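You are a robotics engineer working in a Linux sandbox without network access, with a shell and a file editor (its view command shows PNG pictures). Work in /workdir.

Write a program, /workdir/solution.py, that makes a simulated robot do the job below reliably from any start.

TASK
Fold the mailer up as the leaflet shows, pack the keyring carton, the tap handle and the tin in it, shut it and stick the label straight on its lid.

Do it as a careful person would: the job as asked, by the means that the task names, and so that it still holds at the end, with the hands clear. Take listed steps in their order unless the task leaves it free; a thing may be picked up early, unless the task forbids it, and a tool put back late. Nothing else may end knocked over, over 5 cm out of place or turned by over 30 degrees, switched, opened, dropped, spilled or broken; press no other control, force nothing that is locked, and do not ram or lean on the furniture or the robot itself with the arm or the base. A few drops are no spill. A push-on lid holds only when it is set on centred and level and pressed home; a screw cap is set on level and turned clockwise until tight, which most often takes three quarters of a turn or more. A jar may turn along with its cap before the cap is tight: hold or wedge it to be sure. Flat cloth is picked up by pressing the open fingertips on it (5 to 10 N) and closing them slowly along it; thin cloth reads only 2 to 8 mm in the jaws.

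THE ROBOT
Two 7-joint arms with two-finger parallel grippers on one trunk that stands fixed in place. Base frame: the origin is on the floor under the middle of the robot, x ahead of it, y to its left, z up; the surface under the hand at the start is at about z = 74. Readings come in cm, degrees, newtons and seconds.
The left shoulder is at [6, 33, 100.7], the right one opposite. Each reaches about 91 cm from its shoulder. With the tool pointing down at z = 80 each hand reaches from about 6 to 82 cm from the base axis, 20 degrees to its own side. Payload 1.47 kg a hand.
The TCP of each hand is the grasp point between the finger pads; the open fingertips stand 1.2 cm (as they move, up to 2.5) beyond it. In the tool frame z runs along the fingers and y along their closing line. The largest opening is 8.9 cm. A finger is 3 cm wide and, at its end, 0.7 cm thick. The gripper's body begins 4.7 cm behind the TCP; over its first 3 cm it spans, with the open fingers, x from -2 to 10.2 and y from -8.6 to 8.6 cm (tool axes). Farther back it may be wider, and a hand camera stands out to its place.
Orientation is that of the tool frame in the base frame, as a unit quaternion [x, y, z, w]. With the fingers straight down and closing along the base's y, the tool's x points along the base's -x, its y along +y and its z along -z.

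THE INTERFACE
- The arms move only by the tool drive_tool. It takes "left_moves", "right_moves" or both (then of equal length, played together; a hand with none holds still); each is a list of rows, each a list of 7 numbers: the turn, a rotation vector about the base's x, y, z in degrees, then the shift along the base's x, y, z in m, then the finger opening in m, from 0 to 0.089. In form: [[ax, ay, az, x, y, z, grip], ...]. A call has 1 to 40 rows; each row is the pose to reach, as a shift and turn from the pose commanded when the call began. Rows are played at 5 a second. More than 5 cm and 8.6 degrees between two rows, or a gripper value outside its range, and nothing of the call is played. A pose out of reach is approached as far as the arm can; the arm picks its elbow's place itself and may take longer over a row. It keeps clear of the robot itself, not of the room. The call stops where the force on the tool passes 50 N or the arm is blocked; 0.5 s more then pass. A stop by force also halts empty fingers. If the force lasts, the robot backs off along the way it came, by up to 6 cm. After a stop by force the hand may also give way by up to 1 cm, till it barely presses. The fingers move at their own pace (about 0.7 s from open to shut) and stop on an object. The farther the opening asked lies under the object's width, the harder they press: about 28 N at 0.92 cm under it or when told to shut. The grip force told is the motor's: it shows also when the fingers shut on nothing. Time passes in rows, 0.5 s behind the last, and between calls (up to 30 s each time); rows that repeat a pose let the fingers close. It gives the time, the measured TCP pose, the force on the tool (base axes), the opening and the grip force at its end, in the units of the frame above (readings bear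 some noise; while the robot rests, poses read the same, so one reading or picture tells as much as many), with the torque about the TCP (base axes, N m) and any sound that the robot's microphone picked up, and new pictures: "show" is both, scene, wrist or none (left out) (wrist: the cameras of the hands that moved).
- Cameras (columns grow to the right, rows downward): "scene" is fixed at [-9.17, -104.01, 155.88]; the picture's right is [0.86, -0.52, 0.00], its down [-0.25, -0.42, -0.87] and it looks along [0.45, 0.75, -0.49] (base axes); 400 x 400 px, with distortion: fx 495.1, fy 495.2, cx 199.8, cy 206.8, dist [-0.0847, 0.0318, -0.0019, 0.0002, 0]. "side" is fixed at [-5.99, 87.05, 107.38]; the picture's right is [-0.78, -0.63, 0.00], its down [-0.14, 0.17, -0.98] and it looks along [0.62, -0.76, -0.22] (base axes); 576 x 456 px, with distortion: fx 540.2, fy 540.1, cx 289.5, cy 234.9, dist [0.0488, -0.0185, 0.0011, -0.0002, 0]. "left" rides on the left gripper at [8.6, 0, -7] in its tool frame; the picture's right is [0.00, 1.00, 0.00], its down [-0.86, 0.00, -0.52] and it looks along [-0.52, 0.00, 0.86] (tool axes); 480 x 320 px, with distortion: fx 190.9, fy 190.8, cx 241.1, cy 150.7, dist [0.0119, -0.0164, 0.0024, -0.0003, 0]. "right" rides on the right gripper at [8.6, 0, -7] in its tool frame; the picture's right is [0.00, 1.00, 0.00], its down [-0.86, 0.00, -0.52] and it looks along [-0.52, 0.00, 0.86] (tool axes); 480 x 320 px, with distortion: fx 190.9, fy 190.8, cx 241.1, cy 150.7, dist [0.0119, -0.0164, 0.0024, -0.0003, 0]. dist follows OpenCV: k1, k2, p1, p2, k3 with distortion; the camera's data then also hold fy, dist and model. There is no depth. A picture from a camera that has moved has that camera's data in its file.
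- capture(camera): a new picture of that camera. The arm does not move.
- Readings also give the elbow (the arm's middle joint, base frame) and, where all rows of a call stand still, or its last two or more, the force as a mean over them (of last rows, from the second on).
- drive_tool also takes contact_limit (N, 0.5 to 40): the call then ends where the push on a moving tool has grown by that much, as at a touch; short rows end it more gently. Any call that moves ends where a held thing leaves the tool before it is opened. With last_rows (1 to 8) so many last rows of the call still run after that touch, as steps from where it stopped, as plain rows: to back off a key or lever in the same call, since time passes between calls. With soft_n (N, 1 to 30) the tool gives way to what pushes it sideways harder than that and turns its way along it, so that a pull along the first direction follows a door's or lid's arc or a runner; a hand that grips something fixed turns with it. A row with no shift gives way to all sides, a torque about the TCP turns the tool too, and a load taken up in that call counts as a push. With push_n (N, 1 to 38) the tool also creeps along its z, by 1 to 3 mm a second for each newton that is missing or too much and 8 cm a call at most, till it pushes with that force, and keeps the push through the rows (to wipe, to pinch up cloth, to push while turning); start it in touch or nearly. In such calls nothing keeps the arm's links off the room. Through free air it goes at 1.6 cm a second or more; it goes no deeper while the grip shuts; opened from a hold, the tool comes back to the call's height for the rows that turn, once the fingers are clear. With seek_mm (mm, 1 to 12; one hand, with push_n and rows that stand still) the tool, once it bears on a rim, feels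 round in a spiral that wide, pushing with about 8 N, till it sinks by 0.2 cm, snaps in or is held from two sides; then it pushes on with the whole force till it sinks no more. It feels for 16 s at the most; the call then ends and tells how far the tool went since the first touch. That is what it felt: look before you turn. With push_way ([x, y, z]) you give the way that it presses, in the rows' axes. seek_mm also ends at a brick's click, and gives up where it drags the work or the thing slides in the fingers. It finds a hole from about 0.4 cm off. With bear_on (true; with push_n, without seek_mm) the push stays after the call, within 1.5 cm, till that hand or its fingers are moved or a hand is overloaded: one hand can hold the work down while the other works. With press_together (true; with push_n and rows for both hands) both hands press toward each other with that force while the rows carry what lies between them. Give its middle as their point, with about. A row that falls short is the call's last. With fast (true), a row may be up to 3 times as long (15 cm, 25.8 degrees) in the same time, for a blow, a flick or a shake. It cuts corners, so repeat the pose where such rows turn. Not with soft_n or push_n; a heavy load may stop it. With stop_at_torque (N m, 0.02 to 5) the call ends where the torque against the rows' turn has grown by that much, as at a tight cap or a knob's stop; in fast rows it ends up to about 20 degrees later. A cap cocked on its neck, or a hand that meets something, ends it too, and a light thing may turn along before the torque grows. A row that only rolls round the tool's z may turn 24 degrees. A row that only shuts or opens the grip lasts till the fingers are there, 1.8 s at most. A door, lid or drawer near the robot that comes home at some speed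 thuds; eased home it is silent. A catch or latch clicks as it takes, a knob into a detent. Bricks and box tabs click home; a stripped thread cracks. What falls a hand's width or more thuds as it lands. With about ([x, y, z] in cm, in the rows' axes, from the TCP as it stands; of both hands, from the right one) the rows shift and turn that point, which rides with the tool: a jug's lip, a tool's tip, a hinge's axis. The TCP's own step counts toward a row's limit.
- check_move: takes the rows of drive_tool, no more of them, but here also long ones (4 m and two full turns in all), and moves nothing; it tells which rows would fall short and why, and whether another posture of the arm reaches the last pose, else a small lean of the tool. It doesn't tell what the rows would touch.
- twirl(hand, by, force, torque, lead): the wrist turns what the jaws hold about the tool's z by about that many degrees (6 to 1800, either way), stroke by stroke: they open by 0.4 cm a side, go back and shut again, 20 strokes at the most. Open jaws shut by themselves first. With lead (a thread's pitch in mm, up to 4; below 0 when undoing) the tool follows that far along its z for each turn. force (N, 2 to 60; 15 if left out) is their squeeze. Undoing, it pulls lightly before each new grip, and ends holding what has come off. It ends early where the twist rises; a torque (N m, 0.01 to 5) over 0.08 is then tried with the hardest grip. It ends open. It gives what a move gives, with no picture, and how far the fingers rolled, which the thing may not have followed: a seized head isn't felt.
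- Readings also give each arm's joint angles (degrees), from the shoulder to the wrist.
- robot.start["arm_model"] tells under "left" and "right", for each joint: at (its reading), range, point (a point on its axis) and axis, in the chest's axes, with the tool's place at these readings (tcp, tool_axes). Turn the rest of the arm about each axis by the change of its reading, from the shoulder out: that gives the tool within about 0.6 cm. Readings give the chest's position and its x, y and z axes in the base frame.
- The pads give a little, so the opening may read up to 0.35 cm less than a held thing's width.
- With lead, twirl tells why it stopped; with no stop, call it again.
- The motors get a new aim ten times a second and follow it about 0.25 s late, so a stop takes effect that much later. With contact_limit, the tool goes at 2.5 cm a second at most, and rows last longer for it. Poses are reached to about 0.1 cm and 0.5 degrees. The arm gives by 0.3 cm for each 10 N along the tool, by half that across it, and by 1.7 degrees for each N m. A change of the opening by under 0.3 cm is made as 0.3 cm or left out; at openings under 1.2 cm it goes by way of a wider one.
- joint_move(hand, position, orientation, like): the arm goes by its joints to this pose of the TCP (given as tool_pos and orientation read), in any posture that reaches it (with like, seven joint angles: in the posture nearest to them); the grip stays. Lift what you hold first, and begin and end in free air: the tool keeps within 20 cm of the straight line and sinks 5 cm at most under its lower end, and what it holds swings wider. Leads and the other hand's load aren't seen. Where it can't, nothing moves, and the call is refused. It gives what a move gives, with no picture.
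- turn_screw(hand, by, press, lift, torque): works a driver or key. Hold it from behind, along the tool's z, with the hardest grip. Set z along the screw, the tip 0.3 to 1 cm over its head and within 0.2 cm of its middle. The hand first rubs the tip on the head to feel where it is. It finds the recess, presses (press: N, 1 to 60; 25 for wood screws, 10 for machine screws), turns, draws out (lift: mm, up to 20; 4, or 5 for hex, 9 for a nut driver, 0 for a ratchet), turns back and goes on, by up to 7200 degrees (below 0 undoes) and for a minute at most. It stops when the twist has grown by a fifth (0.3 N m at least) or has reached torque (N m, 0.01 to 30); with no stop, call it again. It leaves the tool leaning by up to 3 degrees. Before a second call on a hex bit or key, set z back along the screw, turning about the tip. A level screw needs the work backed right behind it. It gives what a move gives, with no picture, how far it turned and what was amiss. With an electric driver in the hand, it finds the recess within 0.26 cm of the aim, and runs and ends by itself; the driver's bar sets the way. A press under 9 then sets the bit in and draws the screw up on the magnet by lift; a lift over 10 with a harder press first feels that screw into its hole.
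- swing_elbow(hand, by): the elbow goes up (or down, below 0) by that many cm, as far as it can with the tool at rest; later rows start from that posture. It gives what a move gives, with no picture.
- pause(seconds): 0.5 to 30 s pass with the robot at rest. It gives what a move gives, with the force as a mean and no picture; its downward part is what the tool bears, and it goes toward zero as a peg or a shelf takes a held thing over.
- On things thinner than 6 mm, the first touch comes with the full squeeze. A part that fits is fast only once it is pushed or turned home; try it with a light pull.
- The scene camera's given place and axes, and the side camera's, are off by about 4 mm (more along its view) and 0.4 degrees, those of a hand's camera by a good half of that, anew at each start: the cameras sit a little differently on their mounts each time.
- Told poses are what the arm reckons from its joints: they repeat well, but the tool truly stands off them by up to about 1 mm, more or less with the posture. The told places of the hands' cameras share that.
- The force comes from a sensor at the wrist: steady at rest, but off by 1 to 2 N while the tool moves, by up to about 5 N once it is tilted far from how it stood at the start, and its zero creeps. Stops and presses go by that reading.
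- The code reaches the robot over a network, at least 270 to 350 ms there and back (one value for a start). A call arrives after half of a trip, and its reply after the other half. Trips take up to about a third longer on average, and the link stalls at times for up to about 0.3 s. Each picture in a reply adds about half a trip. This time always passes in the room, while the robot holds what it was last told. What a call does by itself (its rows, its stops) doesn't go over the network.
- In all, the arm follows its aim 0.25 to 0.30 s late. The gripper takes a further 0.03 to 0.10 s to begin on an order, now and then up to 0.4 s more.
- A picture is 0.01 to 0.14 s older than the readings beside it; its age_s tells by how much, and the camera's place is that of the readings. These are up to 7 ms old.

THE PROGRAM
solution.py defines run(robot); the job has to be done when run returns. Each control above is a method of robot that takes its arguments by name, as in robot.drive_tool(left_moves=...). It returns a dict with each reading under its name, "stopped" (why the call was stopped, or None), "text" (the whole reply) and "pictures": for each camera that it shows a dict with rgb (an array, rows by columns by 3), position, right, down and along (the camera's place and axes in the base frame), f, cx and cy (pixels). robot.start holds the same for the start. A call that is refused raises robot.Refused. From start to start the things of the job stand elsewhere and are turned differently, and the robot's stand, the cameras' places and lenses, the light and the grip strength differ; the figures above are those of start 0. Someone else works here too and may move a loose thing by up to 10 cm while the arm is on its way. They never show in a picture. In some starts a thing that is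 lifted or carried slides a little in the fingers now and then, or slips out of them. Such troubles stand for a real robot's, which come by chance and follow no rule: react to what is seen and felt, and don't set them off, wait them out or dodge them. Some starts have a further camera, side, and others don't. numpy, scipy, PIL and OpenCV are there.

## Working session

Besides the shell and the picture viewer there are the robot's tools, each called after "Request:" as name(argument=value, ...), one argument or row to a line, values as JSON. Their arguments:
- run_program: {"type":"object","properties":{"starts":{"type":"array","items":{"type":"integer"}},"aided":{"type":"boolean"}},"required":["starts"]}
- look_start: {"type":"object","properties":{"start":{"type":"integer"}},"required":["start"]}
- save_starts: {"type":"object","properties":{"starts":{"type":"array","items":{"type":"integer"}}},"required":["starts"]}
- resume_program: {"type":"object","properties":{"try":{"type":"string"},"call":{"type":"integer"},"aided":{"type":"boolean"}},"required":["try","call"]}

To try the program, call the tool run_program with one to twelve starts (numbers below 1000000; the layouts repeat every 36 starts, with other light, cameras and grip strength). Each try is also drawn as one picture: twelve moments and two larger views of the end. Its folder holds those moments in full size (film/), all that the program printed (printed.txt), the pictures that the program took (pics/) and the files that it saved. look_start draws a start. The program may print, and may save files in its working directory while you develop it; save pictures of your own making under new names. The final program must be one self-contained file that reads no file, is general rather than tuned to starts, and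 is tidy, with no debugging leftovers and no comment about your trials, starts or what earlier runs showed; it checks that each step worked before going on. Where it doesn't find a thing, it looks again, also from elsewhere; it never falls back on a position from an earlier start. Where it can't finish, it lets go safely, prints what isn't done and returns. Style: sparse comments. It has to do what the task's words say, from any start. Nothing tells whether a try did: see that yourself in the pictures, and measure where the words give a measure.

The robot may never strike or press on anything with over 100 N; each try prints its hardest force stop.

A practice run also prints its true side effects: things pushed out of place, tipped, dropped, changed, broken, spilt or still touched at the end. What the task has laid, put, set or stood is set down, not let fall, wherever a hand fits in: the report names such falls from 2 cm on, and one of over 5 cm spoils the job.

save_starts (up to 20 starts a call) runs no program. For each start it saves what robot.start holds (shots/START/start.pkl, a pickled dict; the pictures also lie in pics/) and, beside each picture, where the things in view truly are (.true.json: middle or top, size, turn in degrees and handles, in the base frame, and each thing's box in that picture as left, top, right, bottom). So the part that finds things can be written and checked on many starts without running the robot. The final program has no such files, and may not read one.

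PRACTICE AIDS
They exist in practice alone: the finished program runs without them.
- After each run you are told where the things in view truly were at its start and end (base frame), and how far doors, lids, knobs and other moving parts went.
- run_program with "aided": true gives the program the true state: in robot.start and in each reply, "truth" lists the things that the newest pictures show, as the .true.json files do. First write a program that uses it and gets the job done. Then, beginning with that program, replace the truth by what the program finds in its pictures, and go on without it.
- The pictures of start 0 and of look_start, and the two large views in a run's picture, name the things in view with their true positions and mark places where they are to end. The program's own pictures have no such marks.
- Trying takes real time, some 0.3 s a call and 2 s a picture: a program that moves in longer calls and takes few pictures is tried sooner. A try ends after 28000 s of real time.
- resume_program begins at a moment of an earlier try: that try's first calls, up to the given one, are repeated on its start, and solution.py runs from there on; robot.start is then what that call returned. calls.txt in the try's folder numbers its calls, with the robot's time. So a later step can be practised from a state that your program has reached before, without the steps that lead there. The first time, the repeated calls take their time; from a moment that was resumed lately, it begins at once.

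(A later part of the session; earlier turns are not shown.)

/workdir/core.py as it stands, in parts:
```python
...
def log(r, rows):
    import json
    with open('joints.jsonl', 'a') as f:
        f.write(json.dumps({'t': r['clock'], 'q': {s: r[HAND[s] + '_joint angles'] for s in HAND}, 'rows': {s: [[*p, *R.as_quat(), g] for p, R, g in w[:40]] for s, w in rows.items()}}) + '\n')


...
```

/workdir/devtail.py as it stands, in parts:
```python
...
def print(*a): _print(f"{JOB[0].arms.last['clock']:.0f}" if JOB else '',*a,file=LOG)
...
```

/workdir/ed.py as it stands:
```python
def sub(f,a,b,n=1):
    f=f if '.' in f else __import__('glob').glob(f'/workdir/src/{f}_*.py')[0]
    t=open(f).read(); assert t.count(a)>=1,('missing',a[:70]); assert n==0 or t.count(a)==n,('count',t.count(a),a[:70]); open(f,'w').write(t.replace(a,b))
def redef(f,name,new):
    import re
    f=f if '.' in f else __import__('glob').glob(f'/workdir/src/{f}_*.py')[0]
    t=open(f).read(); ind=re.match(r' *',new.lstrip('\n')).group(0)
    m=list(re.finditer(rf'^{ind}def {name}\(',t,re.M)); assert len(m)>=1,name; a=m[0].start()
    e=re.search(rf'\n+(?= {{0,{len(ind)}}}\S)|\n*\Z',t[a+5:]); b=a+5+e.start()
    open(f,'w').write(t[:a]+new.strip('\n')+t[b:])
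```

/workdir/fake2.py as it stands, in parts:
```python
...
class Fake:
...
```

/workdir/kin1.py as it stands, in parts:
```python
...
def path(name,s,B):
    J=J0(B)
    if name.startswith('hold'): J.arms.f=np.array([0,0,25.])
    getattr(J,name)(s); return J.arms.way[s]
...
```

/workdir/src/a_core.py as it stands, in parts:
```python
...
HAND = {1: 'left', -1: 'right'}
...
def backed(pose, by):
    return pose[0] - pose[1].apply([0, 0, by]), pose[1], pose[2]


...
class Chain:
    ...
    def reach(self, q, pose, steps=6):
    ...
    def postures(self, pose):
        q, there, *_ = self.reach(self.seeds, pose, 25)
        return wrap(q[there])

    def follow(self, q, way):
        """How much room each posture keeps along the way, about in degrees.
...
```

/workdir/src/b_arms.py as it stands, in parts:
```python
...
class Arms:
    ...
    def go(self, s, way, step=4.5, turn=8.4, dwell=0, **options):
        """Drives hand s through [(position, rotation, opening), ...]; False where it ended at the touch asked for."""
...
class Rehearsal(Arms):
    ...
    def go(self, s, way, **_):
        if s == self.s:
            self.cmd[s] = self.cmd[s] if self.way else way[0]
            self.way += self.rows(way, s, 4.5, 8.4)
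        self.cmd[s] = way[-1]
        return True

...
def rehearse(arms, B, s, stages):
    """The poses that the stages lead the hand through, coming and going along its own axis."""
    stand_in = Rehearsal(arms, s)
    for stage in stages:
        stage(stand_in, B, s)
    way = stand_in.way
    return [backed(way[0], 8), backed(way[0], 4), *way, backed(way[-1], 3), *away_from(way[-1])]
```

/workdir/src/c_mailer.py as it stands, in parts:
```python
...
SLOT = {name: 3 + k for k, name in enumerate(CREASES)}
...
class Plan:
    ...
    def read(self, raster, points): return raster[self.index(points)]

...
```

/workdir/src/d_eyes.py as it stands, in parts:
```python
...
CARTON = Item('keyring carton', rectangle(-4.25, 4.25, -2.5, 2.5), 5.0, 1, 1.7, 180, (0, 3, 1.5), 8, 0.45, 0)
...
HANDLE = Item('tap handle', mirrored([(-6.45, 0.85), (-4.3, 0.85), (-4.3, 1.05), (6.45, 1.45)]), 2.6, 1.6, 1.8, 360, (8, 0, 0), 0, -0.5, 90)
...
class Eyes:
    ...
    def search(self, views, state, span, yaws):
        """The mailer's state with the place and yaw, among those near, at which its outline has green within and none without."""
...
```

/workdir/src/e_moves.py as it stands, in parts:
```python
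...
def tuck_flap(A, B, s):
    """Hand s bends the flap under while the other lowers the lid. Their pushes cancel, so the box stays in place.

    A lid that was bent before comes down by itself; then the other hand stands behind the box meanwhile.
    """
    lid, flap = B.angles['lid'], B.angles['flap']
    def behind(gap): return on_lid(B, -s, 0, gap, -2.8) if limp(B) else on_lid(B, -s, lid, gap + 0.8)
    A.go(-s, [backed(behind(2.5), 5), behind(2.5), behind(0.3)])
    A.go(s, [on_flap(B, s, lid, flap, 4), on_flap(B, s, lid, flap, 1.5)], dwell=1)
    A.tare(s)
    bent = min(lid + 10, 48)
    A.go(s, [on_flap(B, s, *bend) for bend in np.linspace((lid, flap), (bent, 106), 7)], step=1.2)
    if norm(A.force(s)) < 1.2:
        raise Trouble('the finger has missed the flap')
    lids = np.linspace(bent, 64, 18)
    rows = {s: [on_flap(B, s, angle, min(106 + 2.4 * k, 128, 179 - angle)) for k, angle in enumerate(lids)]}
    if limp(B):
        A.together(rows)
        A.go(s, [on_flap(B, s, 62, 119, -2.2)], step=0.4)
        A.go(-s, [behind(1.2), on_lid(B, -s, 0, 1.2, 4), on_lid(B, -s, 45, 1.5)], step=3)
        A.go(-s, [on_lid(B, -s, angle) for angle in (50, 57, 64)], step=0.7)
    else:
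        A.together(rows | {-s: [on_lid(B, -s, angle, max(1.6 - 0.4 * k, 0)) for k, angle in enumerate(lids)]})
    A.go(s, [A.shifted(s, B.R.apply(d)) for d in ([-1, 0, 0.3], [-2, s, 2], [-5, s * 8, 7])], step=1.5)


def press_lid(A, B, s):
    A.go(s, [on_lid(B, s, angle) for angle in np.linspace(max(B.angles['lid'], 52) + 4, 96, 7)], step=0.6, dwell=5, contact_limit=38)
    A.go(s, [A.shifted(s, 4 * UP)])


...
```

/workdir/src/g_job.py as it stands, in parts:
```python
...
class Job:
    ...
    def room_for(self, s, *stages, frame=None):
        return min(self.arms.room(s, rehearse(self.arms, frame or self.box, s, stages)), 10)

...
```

```bash
cd /workdir && cat devtail.py; cat r196.py
```

```text
import pickle, sys, traceback, time
_print=print
LOG=open('log.txt','a',buffering=1); SHOTS=[]; T={}; JOB=[]
def print(*a): _print(f"{JOB[0].arms.last['clock']:.0f}" if JOB else '',*a,file=LOG)
def shout(*a): print(*a); _print(*a)
NAMES={'front':'front wall','back':'back wall','lid':'lid','flap':'tuck flap'}
for _s in HAND:
    for _k,_n in (('outer','outer wall'),('top','wall top'),('inner','inner wall'),('front ear','front ear'),('back ear','back ear'),('wing','lid wing')): NAMES[_k,_s]=f'{HAND[_s]} {_n}'
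def short(c): return ''.join(w[0] for w in NAMES[c].split()).upper()
def truth_of(r):
    t=r.get('truth') or []
    if isinstance(t,dict): t=t.get('things',t)
    return {x['name']:x for x in t}
def _take(self,name):
    A=self.arms; r=A.robot.capture(camera=name); pic=r['pictures'][name]; T.update(truth_of(r))
    d=dict(name=name,pic=pic,truth=truth_of(r),q={s:A.joints(s) for s in HAND},pose={s:(A.pose(s)[0],A.pose(s)[1].as_quat(),A.opening(s)) for s in HAND},
           tag=' '.join(f.name for f in traceback.extract_stack()[-3:-1]),clock=A.last['clock'],state=None if JOB[0].state is None else JOB[0].state.copy())
    SHOTS.append(d)
    with open('shots.pkl','ab') as f: pickle.dump(d,f)
    return self.view(name,pic)
Eyes.take=_take
def true_state(state):
    st=state.copy(); known=[]
    for k,c in enumerate(CREASES):
        if 'mailer '+NAMES[c] in T: st[3+k]=T['mailer '+NAMES[c]]['now']; known.append(c)
    l,r,m=T.get('mailer left outer wall'),T.get('mailer right outer wall'),T.get('mailer')
    if l and r:
        a,b=np.array(l['pivot'][:2]),np.array(r['pivot'][:2]); st[:2]=(a+b)/2; st[2]+=wrap(bearing(a-b)-90-st[2])
    elif m: st[:2]=m['centre'][:2]; st[2]+=wrap(m['yaw']+90-st[2],180)
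    if l or r or m: known.append('pose')
    return st,known
def note(*a):
    with open('shots.pkl','ab') as f: pickle.dump(a,f)
def _look(self,expected=None):
    expected=expected or {}; before=self.state.copy(); T.clear(); t0=time.process_time(); flush(); QUAL.clear()
    try: LOOK(self,expected)
    except Unfinished:
        if not T: raise
        print('LOST')
    t0=time.process_time()-t0
    if DEV.get('pics'):
        for name in ['scene'][:int(DEV['pics'])]: self.eyes.take(name)
    st,known=true_state(self.state); note('look',before,expected,st,known,self.state.copy()); save(self)
    out=[f'{short(c)}={self.state[3+k]:.0f}'+('?' if c not in known and T else f'({st[3+k]:.0f})' if abs(st[3+k]-self.state[3+k])>3 else '') for k,c in enumerate(CREASES) if c in expected or abs(st[3+k]-before[3+k])>7 or abs(st[3+k]-self.state[3+k])>7]
    e=self.state[:3]-st[:3]
    print('LOOK @%.1f,%.1f,%.0f'%tuple(self.state[:3]),'q'+'/'.join(f'{q:.2f}' for q in QUAL),*(['err %.1f,%.1f,%.1f'%tuple(e)] if norm(e*[1,1,.2])>.25 else []),*(['tilt',T['mailer']['tilt']] if T.get('mailer',{}).get('tilt') else []),*out,*([f'cpu{t0:.0f}'] if t0>6 else []))
    if DEV.get('look','1')=='1':
        bad=np.abs(st-self.state)>np.r_[.6,.6,3,np.full(len(CREASES),12)]
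        if bad.any(): print('  OVERRIDE',np.flatnonzero(bad).tolist()); self.state=np.where(bad,st,self.state)
QUAL=[]
def save(job):
    fr=lambda F: F and (F.o,F.yaw)
    with open('jobs.pkl','ab') as f: pickle.dump(dict(clock=job.arms.last['clock'],state=job.state,mounts=job.eyes.mounts,edge=job.edge,label=fr(job.label),locked=job.locked,
        items={i.name:fr(F) for i,F in job.items.items()},holds={s:h and (h[0].__name__,np.r_[h[1].o[:2],h[1].yaw]) for s,h in job.holds.items()},grips={s:job.arms.cmd[s][2] for s in HAND}),f)
def revive(robot,run):
    f=open(f'/workdir/runs/{run}/jobs.pkl','rb'); d=None
    while True:
        try: e=pickle.load(f)
        except EOFError: break
        if d is None or e['clock']<=robot.start['clock']+1: d=e
    job=Job(robot); fr=lambda x: x and Frame(x[0],x[1],x[0][2])
    job.state,job.eyes.mounts,job.edge,job.label,job.locked,job.folding=d['state'],d['mounts'],d['edge'],fr(d['label']),d['locked'],True
    job.items={i:fr(d['items'][i.name]) for i in ITEMS if i.name in d['items']}
    job.holds={s:h and (globals()[h[0]],Box(np.r_[h[1],np.zeros(16)])) for s,h in d['holds'].items()}
    for c in job.arms.chains.values(): c.feeder=job.label.at([4.5,0,0])[:2]
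    for s in HAND: job.arms.cmd[s]=(*job.arms.cmd[s][:2],d['grips'][s])
    return job
def ticket(tag):
    import os
    for k in range(999):
        try: os.makedirs(f'/tmp/tickets/{tag}_{k}'); return k
        except FileExistsError: pass
LOOK=Job.look; Job.look=_look
def watch(cls,name,after):
    f=getattr(cls,name)
    def g(self,*a,**k):
        r=f(self,*a,**k); o=after(self,r,*a,**k); return r if o is None else o
    setattr(cls,name,g)
watch(Eyes,'quality',lambda self,r,*a: QUAL.append(r))
def off(F,name,period,add=0):
    t=T.get(name)
    return f"off {F.o[0]-t['centre'][0]:.1f},{F.o[1]-t['centre'][1]:.1f},{wrap(F.yaw-t['yaw']-add,period or 1):.0f}" if t and F else ''
def _item(self,r,item,*a,**k):
    print(' ',sys._getframe(1).f_locals['f'].__name__,item.name,*(f'{x:.2f}' if not isinstance(x,Frame) else '@%.1f,%.1f,%.0f %s'%(*x.o[:2],x.yaw,off(x,item.name,item.period)) for x in r))
    t=T.get(item.name)
    if t and DEV.get('items','1')=='1':
        F=[x for x in r if isinstance(x,Frame)][0]; G=Frame(t['centre'],t['yaw'],F.o[2])
        if norm(F.o-G.o)<1 and (r[0] is F or r[0]>0.45): return
        print('  OVERRIDE item')
        return (G,1) if r[0] is F else (1,G)
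watch(Eyes,'find_item',_item); watch(Eyes,'fit_item',_item)
def _label(self,r,*a,**k): print('  label',*(f'{x:.2f}' if not isinstance(x,Frame) else '@%.1f,%.1f,%.0f %s'%(*x.o[:2],x.yaw,off(x,'label',180,90)) for x in r if x is not None))
watch(Eyes,'find_label',_label); watch(Eyes,'fit_label',_label)
FB=Job.find_blank
def _fb(self): T.clear(); FB(self)
Job.find_blank=_fb
def _blank(self,r,*a):
    print('BLANK',None if r is None else np.round(r[:3],1).tolist(),*([] if r is None or not T else ['err',np.round(r[:3]-true_state(r)[0][:3],1).tolist()]))
watch(Eyes,'find_blank',_blank)
watch(Job,'work_place',lambda self,r,*a: print('GOAL',r[0].tolist(),r[1],f'room {r[2]:.0f}','edge',self.edge))
watch(Layout,'next_drag',lambda self,r,*a: r and print('DRAG',r[0].name,r[1].tolist()))
SL=Job.slide
def _sl(self,poses,z,spots,force):
    if len(spots)>1: print('STROKE',np.round(poses[-1]-poses[0],1).tolist(),'from',np.round(poses[0],1).tolist())
    SL(self,poses,z,spots,force)
Job.slide=_sl
watch(Job,'label_grasp',lambda self,r: print('GRASP',r))
SAB=Counter()
watch(Eyes,'held_off',lambda self,r,*a: print('  held_off %.1f %.2f'%r))
GO=Arms.go; TOG=Arms.together; TRACE=[]
def _tog(self,rows,**k): return traced(self,list(rows)[0],lambda: TOG(self,rows,**k),len(rows)>1)
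def _go(self,s,way,*a,**k): return traced(self,s,lambda: GO(self,s,way,*a,**k))
Arms.together=_tog
def traced(self,s,call,both=False):
    f=sys._getframe(2); who=f.f_code.co_name; heard=self.heard
    if who in ('pry','press'): who=f.f_back.f_code.co_name
    try: return call()
    finally:
        if who in STAGES:
            F=(JOB[0].box.R.inv().apply(self.force(s)) if JOB[0].state is not None else self.force(s))
            if not TRACE or TRACE[0]!=(who,s): flush(); TRACE.append((who,s))
            TRACE.append(','.join(f'{v:.0f}' for v in F).replace('-0','0')+('*' if self.heard!=heard else '')+(f'g{self.opening(s):.1f}' if abs(self.opening(s)-self.cmd[s][2])>0.25 else ''))
            if both: TRACE[-1]+='/'+','.join(f'{v:.0f}' for v in JOB[0].box.R.inv().apply(self.force(-s)))
            if DEV.get('snap') and who in DEV['snap'].split(','):
                keep=dict(T); T.clear()
                for name in [HAND[s],HAND[-s],'scene']:
                    if not all('mailer '+NAMES[k,s] in T for k in ('outer','top','inner')): JOB[0].eyes.take(name)
                st,known=true_state(JOB[0].state); T.clear(); T.update(keep)
                TRACE.append('['+' '.join(f'{short(c)}{st[3+k]:.0f}' for k,c in enumerate(CREASES) if c in known and abs(st[3+k]-JOB[0].state[3+k])>4)+']')
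            if DEV.get('sab') and who=='roll_side':
                SAB[s]+=1
                if SAB[s]==(4 if not JOB[0].locked else 1): raise Trouble('SABOTAGE')
        else: flush()
def flush():
    if TRACE: print(' ',TRACE[0][0],'LR'[TRACE[0][1]<0],*TRACE[1:]); TRACE.clear()
Arms.go=_go
STAGES={n for n,f in list(globals().items()) if callable(f) and getattr(f,'__code__',None) and f.__code__.co_varnames[:1]==('A',)}
class Spy:
    def __init__(self,robot): self.r=robot; self.start=robot.start; self.Refused=robot.Refused
    def __getattr__(self,n): return getattr(self.r,n)
    def joint_move(self,**k):
        try: r=self.r.joint_move(**k); d=np.abs(np.array(r[k['hand']+'_joint angles'])-k['like']).max(); print('  joint_move',k['hand'],r['stopped'] or (f'off{d:.0f}' if d>6 else '')); return r
        except self.Refused as e: print('  joint_move refused',str(e)[:100]); raise
    def swing_elbow(self,**k):
        r=self.r.swing_elbow(**k); print('  swing',k['hand'],f"{k['by']:.0f}",r['stopped'] or ''); return r
    def drive_tool(self,**k):
        r=self.r.drive_tool(**k)
        if r['stopped'] and 'as much as was asked' not in r['stopped']: flush(); print('  STOP',r['stopped'].replace('the force on the tool passed its limit','').split('(the readings')[0].split('; the comm')[0][:150],*[np.round(r[h+'_ft_force']).tolist() for h in HAND.values()],*[np.round(r[h+'_joint angles']).astype(int).tolist() for h in HAND.values() if 'left the tool' not in r['stopped'] and h in r['stopped'][:40]])
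        for l in r['text'].split('\n'):
            if 'out of reach' in l: flush(); print('  SHORT',l[:150],{h:r[h+'_joint angles'] for h in HAND.values() if h+'_moves' in k})
        return r
INIT=Job.__init__
def _init(self,robot): INIT(self,robot); JOB.append(self)
Job.__init__=_init
RUN=run
def run(robot):
    if 'arm_model' not in robot.start: robot.start['arm_model']=pickle.load(open('/workdir/shots/0/start.pkl','rb'))['arm_model']
    try:
        if 'resume' in DEV: globals()['robot']=Spy(robot); exec(open('/workdir/'+DEV['resume']).read(),globals())
        else: RUN(Spy(robot))
    except Exception: print(traceback.format_exc())
    flush(); LOG.close(); _print(open('log.txt').read().strip().split('\n')[-1][:200])
job=revive(robot,'070_start196')
job.settle(partial(job.wall_wants,1))
job.free_hands(); print('done')
```

```bash
cd /workdir && cat > t33.py <<'E'
import sys; sys.path.insert(0,'/workdir/src')
import pickle
from g_job import *
from fake2 import Fake
R=Fake(0); j=Job(R); j.folding=True
def mk(x,y,psi,lid=3,flap=48):
    st=np.r_[x,y,psi,np.zeros(16)]
    for c,a in (('front',90),('back',90),('lid',lid),('flap',flap)): st[SLOT[c]]=a
    return st
def why(s,way):
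    c=j.arms.chains[s]; q=c.postures(way[0]); r=c.follow(q,way); q=q[[r.argmax()]]; out=[]
    for k,pose in enumerate(way):
        q0=q[0]; q,ok,P,SQ=c.reach(q,pose); P=P[0]; qq=q[0]
        m={**{f'j{i+1}':min(qq[i]-c.limits[i,0],c.limits[i,1]-qq[i]) for i in range(7)},'reach':90 if ok[0] else -90,'str':qq[3]-30,'bent':2*(168-qq[3]),'sing':110*np.sqrt(np.linalg.eigvalsh(SQ)[0,0])-3,'fast':35-np.abs(qq-q0).max(),'ez':2*(P[3,2]-92),'ey':2*(s*P[3,1]-12),'wz':4*(P[5,2]-84.5)}
        out.append((round(min(m.values())),min(m,key=m.get),k))
    return min(out),len(way)
if __name__=='__main__':
  for x,y,psi in ((52.1,11.9,1),(51.6,12.4,12),(50.8,12.1,5),(54,12,0),(56,12,0),(55,0,0),(55,20,-15),(55,-8,15)):
    j.state=mk(x,y,psi); B=j.box
    def stages(s): return lambda A, *_: tuck_flap(A, B, s), lambda A, *_: press_lid(A, B, -s)
    print((x,y,psi),{(s,h):(round(j.room_for(h,*stages(s))),why(h,rehearse(j.arms,B,h,stages(s)))) for s in (-1,1) for h in HAND})
E
python3 t33.py
```

```text
Traceback (most recent call last):
  File "/workdir/t33.py", line 21, in <module>
    print((x,y,psi),{(s,h):(round(j.room_for(h,*stages(s))),why(h,rehearse(j.arms,B,h,stages(s)))) for s in (-1,1) for h in HAND})
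                                                            ~~~^^^^^^^^^^^^^^^^^^^^^^^^^^^^^^^^^^
  File "/workdir/t33.py", line 11, in why
    c=j.arms.chains[s]; q=c.postures(way[0]); r=c.follow(q,way); q=q[[r.argmax()]]; out=[]
                                                                      ~~~~~~~~^^
ValueError: attempt to get argmax of an empty sequence
```

```bash
cd /workdir && sed -i 's/q=c.postures(way\[0\]); r=/q=c.postures(way[0])\n    if not len(q): return "none"\n    r=/' t33.py && python3 t33.py
```

```text
(52.1, 11.9, 1) {(-1, 1): (-90, 'none'), (-1, -1): (10, ((22, 'sing', 0), 26)), (1, 1): (10, ((30, 'ez', 16), 26)), (1, -1): (-90, 'none')}
(51.6, 12.4, 12) {(-1, 1): (10, ((19, 'ey', 19), 24)), (-1, -1): (10, ((21, 'sing', 0), 26)), (1, 1): (10, ((29, 'fast', 20), 26)), (1, -1): (-90, 'none')}
(50.8, 12.1, 5) {(-1, 1): (10, ((16, 'ey', 18), 24)), (-1, -1): (10, ((24, 'sing', 0), 26)), (1, 1): (10, ((29, 'fast', 20), 26)), (1, -1): (-90, 'none')}
(54, 12, 0) {(-1, 1): (-90, 'none'), (-1, -1): (10, ((18, 'sing', 0), 26)), (1, 1): (10, ((30, 'fast', 1), 26)), (1, -1): (-90, 'none')}
(56, 12, 0) {(-1, 1): (-90, 'none'), (-1, -1): (10, ((12, 'sing', 0), 26)), (1, 1): (10, ((30, 'ez', 16), 26)), (1, -1): (-90, 'none')}
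(55, 0, 0) {(-1, 1): (-90, 'none'), (-1, -1): (10, ((29, 'fast', 20), 26)), (1, 1): (10, ((29, 'fast', 20), 26)), (1, -1): (-90, 'none')}
(55, 20, -15) {(-1, 1): (-90, 'none'), (-1, -1): (-90, 'none'), (1, 1): (10, ((26, 'j7', 24), 26)), (1, -1): (10, ((26, 'j7', 0), 24))}
(55, -8, 15) {(-1, 1): (10, ((25, 'j7', 0), 24)), (-1, -1): (10, ((29, 'fast', 1), 26)), (1, 1): (10, ((25, 'ez', 17), 26)), (1, -1): (-90, 'none')}
```

```bash
cd /workdir && python3 - <<'E'
import glob,pickle,re,numpy as np
rows=[]
for d in sorted(glob.glob('runs/0[67]*_start*/log.txt')):
    t=open(d).read()
    g=re.findall(r'GOAL \[(.*?)\] (-?1) room (-?\d+) edge ([\d.]+)',t); l=re.findall(r'LOOK @([-\d.]+),([-\d.]+),(-?\d+).*(?:TF|LLW|RLW)=',t)
    if g and l: rows.append((int(re.search(r'start(\d+)',d).group(1))%36,d[5:8],g[0][0],g[0][3],l[0],l[-1]))
for r in sorted(rows,key=lambda r:-float(r[4][0]))[:25]: print(*r)
print(len(rows))
E
```

```text
7 069 49.0, 10.5, 5.0 41.0 ('52.6', '12.5', '10') ('52.0', '12.1', '12')
32 069 49.0, 12.0, 5.0 31.25 ('52.4', '12.8', '15') ('52.2', '12.7', '17')
9 070 50.0, 12.0, 5.0 45.75 ('52.4', '12.5', '6') ('52.3', '12.3', '8')
9 069 50.0, 12.0, 5.0 46.0 ('52.2', '12.5', '5') ('52.2', '12.6', '8')
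13 068 49.0, -7.5, -5.0 41.0 ('51.4', '-6.0', '354') ('50.9', '-6.2', '352')
35 070 49.0, 10.5, 5.0 40.75 ('51.4', '10.9', '7') ('51.0', '10.9', '9')
35 069 49.0, 10.5, 5.0 41.0 ('51.3', '12.6', '9') ('51.3', '13.5', '12')
9 068 50.0, 12.0, 5.0 46.0 ('51.0', '12.1', '5') ('51.0', '12.1', '5')
28 075 49.0, 10.5, 5.0 41.0 ('50.8', '10.6', '5') ('52.2', '11.3', '8')
21 068 49.0, 12.0, 5.0 41.0 ('50.7', '12.5', '7') ('50.3', '12.8', '9')
15 074 47.0, 15.0, 0.0 26.0 ('50.4', '15.8', '358') ('50.2', '15.8', '357')
35 075 49.0, 10.5, 5.0 41.0 ('50.4', '12.1', '7') ('52.9', '13.8', '6')
19 074 49.0, 10.5, 5.0 40.75 ('50.2', '11.6', '7') ('49.8', '11.7', '10')
28 069 48.0, 6.0, 5.0 40.75 ('49.8', '6.3', '7') ('49.8', '6.6', '9')
6 075 49.0, 10.5, 5.0 40.75 ('49.6', '13.4', '7') ('50.4', '14.1', '9')
4 074 47.0, 9.0, 0.0 31.0 ('49.5', '10.2', '1') ('49.1', '10.0', '3')
8 074 48.0, 7.5, 5.0 31.0 ('49.4', '8.5', '2') ('53.6', '7.8', '-3')
13 074 49.0, -9.0, -5.0 40.75 ('49.4', '-8.9', '354') ('49.3', '-9.3', '353')
31 070 47.0, 3.0, 5.0 30.5 ('49.0', '2.4', '6') ('48.5', '2.1', '8')
3 070 48.0, 12.0, 0.0 40.75 ('48.9', '12.1', '1') ('48.0', '11.9', '8')
23 068 44.0, 3.0, -5.0 36.25 ('48.7', '3.2', '359') ('48.7', '3.2', '361')
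27 075 47.0, 13.5, 0.0 36.0 ('48.5', '15.4', '2') ('49.7', '15.8', '-4')
16 068 47.0, 16.5, -5.0 31.0 ('48.3', '18.6', '353') ('47.9', '18.6', '352')
16 075 47.0, 16.5, -5.0 31.0 ('48.0', '20.0', '352') ('49.1', '20.1', '348')
14 074 45.0, -4.5, 0.0 35.75 ('47.7', '-4.8', '-5') ('47.6', '-4.6', '-3')
56
```

```bash
cd /workdir && cat > t34.py <<'E'
from t33 import *
from itertools import product
which=sys.argv[1:]
def rooms(name):
    B=j.box
    if name=='tuck':
        def stages(s): return lambda A, *_: tuck_flap(A, B, s), lambda A, *_: press_lid(A, B, -s)
        return max(min(j.room_for(h,*stages(s)) for h in HAND) for s in HAND)
    if name=='flap': return max(min(j.room_for(s,fold_flap),j.room_for(-s,hold_wall)) for s in HAND)
    if name=='wing': return min(j.room_for(s,fold_wing) for s in HAND)
    if name=='wall': return min(j.room_for(s,hold_wall) for s in HAND)
    if name=='stow': return min(j.room_for(1,partial(stow,item=i,floor=2)) for i in (CARTON,HANDLE))
    if name=='side': return min(j.room_for(s,lift_side,roll_side,close_side,seat_side) for s in HAND)
    if name=='front': return min(j.room_for(s,hold_front) for s in HAND)
    if name=='press': return max(j.room_for(s,press_lid) for s in HAND)
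for name in which:
    print(name,'rows y -8,2,12,22; blocks psi -15,0,15; x 42,48,51,54,57')
    for y in (-8,2,12,22):
        line=''
        for psi in (-15,0,15):
            for x in (42,48,51,54,57):
                j.state=mk(x,y,psi); line+=f'{max(rooms(name),-9):3.0f}'
            line+=' |'
        print(line,flush=True)
E
(time python3 t34.py tuck flap wing wall) > /tmp/a.txt 2>&1 & (time python3 t34.py stow side front press) > /tmp/b.txt 2>&1; wait; cat /tmp/a.txt /tmp/b.txt
```

```text
tuck rows y -8,2,12,22; blocks psi -15,0,15; x 42,48,51,54,57
 10 10 10 10 10 | 10 10 10 -9 -9 | 10 10 10 10 10 |
 10 10 10 10 10 | 10 10 10 -9 -9 | 10 10 10 10 10 |
 10 10 10 10 10 | 10 10 10 -9 -9 | 10 10 10 10 -9 |
 10 10 10 10 10 | 10 10 -9 -9 -9 | 10 -9 -9 -9 -9 |
flap rows y -8,2,12,22; blocks psi -15,0,15; x 42,48,51,54,57
 10 10 10 10 10 | 10 10 10 10 10 | 10 10 10 10 10 |
 10 10 10 10 10 | 10 10 10 10 10 | 10 10 10 10 10 |
 10 10 10 10 10 | 10 10 10 10 10 | 10 10 10 10 10 |
 10 10 10 10 10 | 10 10 10 10 10 | 10 10 10 10 10 |
wing rows y -8,2,12,22; blocks psi -15,0,15; x 42,48,51,54,57
 -4  7 10  9 -9 |  4 10 10 10 10 | 10 10 10 -9 -9 |
  5 10 10  1 -9 |  7 10 10 10 10 |  5 10 10  7 -9 |
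  6 10 10 -9 -9 |  3 10 10 10 10 | -8  2 10  7 -9 |
  6  2 -9 -9 -9 | -8 10 10 10  5 | -9  4  7 -9 -9 |
wall rows y -8,2,12,22; blocks psi -15,0,15; x 42,48,51,54,57
 10 10 10 10 10 | 10 10 10 10 10 | 10 10 10 10 10 |
 10 10 10 10 10 | 10 10 10 10 10 | 10 10 10 10 10 |
 10 10 10 10 10 | 10 10 10 10 10 | 10 10 10 10 10 |
 10 10 10 10 10 | 10 10 10 10 10 | 10 10 10 10 10 |

real	1m10.398s
user	1m10.018s
sys	0m0.064s
stow rows y -8,2,12,22; blocks psi -15,0,15; x 42,48,51,54,57
 10 10 10 10 10 | 10 10 10 10 10 | 10 10 10 10 10 |
 10 10 10 10 10 | 10 10 10 10 10 | 10 10 10 10 10 |
 10 10 10 10 10 |  9 10 10 10 10 |  5 10 10 10 10 |
 10 10 10 10 10 | 10 10 10 10 10 |  5 10 10 10 10 |
side rows y -8,2,12,22; blocks psi -15,0,15; x 42,48,51,54,57
 -5  8 10 10 10 |  6 10 10 10 10 | 10 10 10 10 10 |
  1 10 10 10 10 | 10 10 10 10 10 |  6 10 10 10 10 |
 10 10 10 10 10 |  6 10 10 10 10 | -9  7 10 10 10 |
 10 10 10 10 10 | 10 10 10 10 10 | -6 10 10 10 -4 |
front rows y -8,2,12,22; blocks psi -15,0,15; x 42,48,51,54,57
  6 10 10 10 10 | 10 10 10 10 10 | 10 10 10 10 10 |
 10 10 10 10 10 | 10 10 10 10 10 |  7 10 10 10 10 |
 10 10 10 10 10 | 10 10 10 10 10 | 10 10 10 10 10 |
 10 10 10 10 10 | 10 10 10 10 10 | 10 10 10 10 10 |
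press rows y -8,2,12,22; blocks psi -15,0,15; x 42,48,51,54,57
 10 10 10 10 10 | 10 10 10 10 10 | 10 10 10 10 10 |
 10 10 10 10 10 | 10 10 10 10 10 | 10 10 10 10 10 |
 10 10 10 10 10 | 10 10 10 10 10 | 10 10 10 10 10 |
 10 10 10 10 10 | 10 10 10 10 10 | 10 10 10 10 10 |

real	1m8.793s
user	1m7.603s
sys	0m0.076s
```

```bash
cd /workdir && python3 - <<'E'
from ed import *
sub('e',"    A.go(-s, [backed(behind(2.5), 5), behind(2.5), behind(0.3)])\n","    p, *rest = behind(0.5)\n    A.go(-s, [(p + B.R.apply([0, -s * 5, 1]), *rest), behind(1.8), behind(0.3)])\n")
E
sed -i 's/for x in (42,48,51,54,57)/for x in (42,51,53,55,57)/; s/x 42,48,51,54,57/x 42,51,53,55,57/; s/for psi in (-15,0,15)/for psi in (-12,-6,0,6,12)/; s/psi -15,0,15/psi -12,-6,0,6,12/' t34.py; python3 t34.py tuck
```

```text
tuck rows y -8,2,12,22; blocks psi -12,-6,0,6,12; x 42,51,53,55,57
 10 10 10 10 10 | 10 10 10 10 10 | 10 10 10 10 -9 | 10 10 10 10 10 | 10 10 10 10 10 |
 10 10 10 10 10 | 10 10 10 10 10 | 10 10 10 10 -9 | 10 10 10 10 10 | 10 10 10 10 10 |
 10 10 10 10 10 | 10 10 10 10 10 | 10 10 10 10 -9 | 10 10 10 10  4 | 10 10 10 10 -5 |
 10 10 10 10 10 | 10 10 10 10 -9 | 10 10 -9 -9 -9 | 10 -9 -9 -9 -9 | 10 -9 -9 -9 -9 |
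```

```bash
cd /workdir && for s in 501 502 504 505 508; do echo == $s; grep -n -i "stop" runs/076_start$s/calls.txt | head -5; done; head -40 runs/076_start505/calls.txt; cat runs/076_start505/printed.txt
```

```text
== 501
== 502
== 504
== 505
== 508
1 3.3 s drive_tool
2 6.6 s drive_tool
3 7.0 s capture
4 7.5 s capture
5 9.7 s drive_tool
6 11.8 s drive_tool
7 12.3 s capture
8 12.8 s capture
9 13.4 s capture
10 18.5 s drive_tool
11 18.9 s capture
12 31.7 s drive_tool
13 32.1 s capture
14 37.5 s drive_tool
15 38.7 s drive_tool
16 40.6 s drive_tool
17 42.6 s drive_tool
18 43.9 s drive_tool
19 48.8 s drive_tool
20 50.1 s drive_tool
21 51.9 s drive_tool
22 55.0 s drive_tool
23 55.4 s capture
24 59.6 s drive_tool
25 60.0 s capture
26 66.1 s drive_tool
27 67.2 s drive_tool
28 69.1 s drive_tool
29 71.0 s drive_tool
30 72.4 s drive_tool
31 76.3 s drive_tool
32 77.5 s drive_tool
33 79.2 s drive_tool
34 82.4 s drive_tool
35 82.7 s capture
36 85.3 s drive_tool
37 87.3 s drive_tool
38 88.4 s drive_tool
39 89.9 s drive_tool
40 93.5 s joint_move
Trouble: stopped in row 2 (left hand): the force on the tool passed its limit at 50 N (the readings are from after the stop); the commanded pose is now the measured one
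The mailer is packed, shut and labelled.
```

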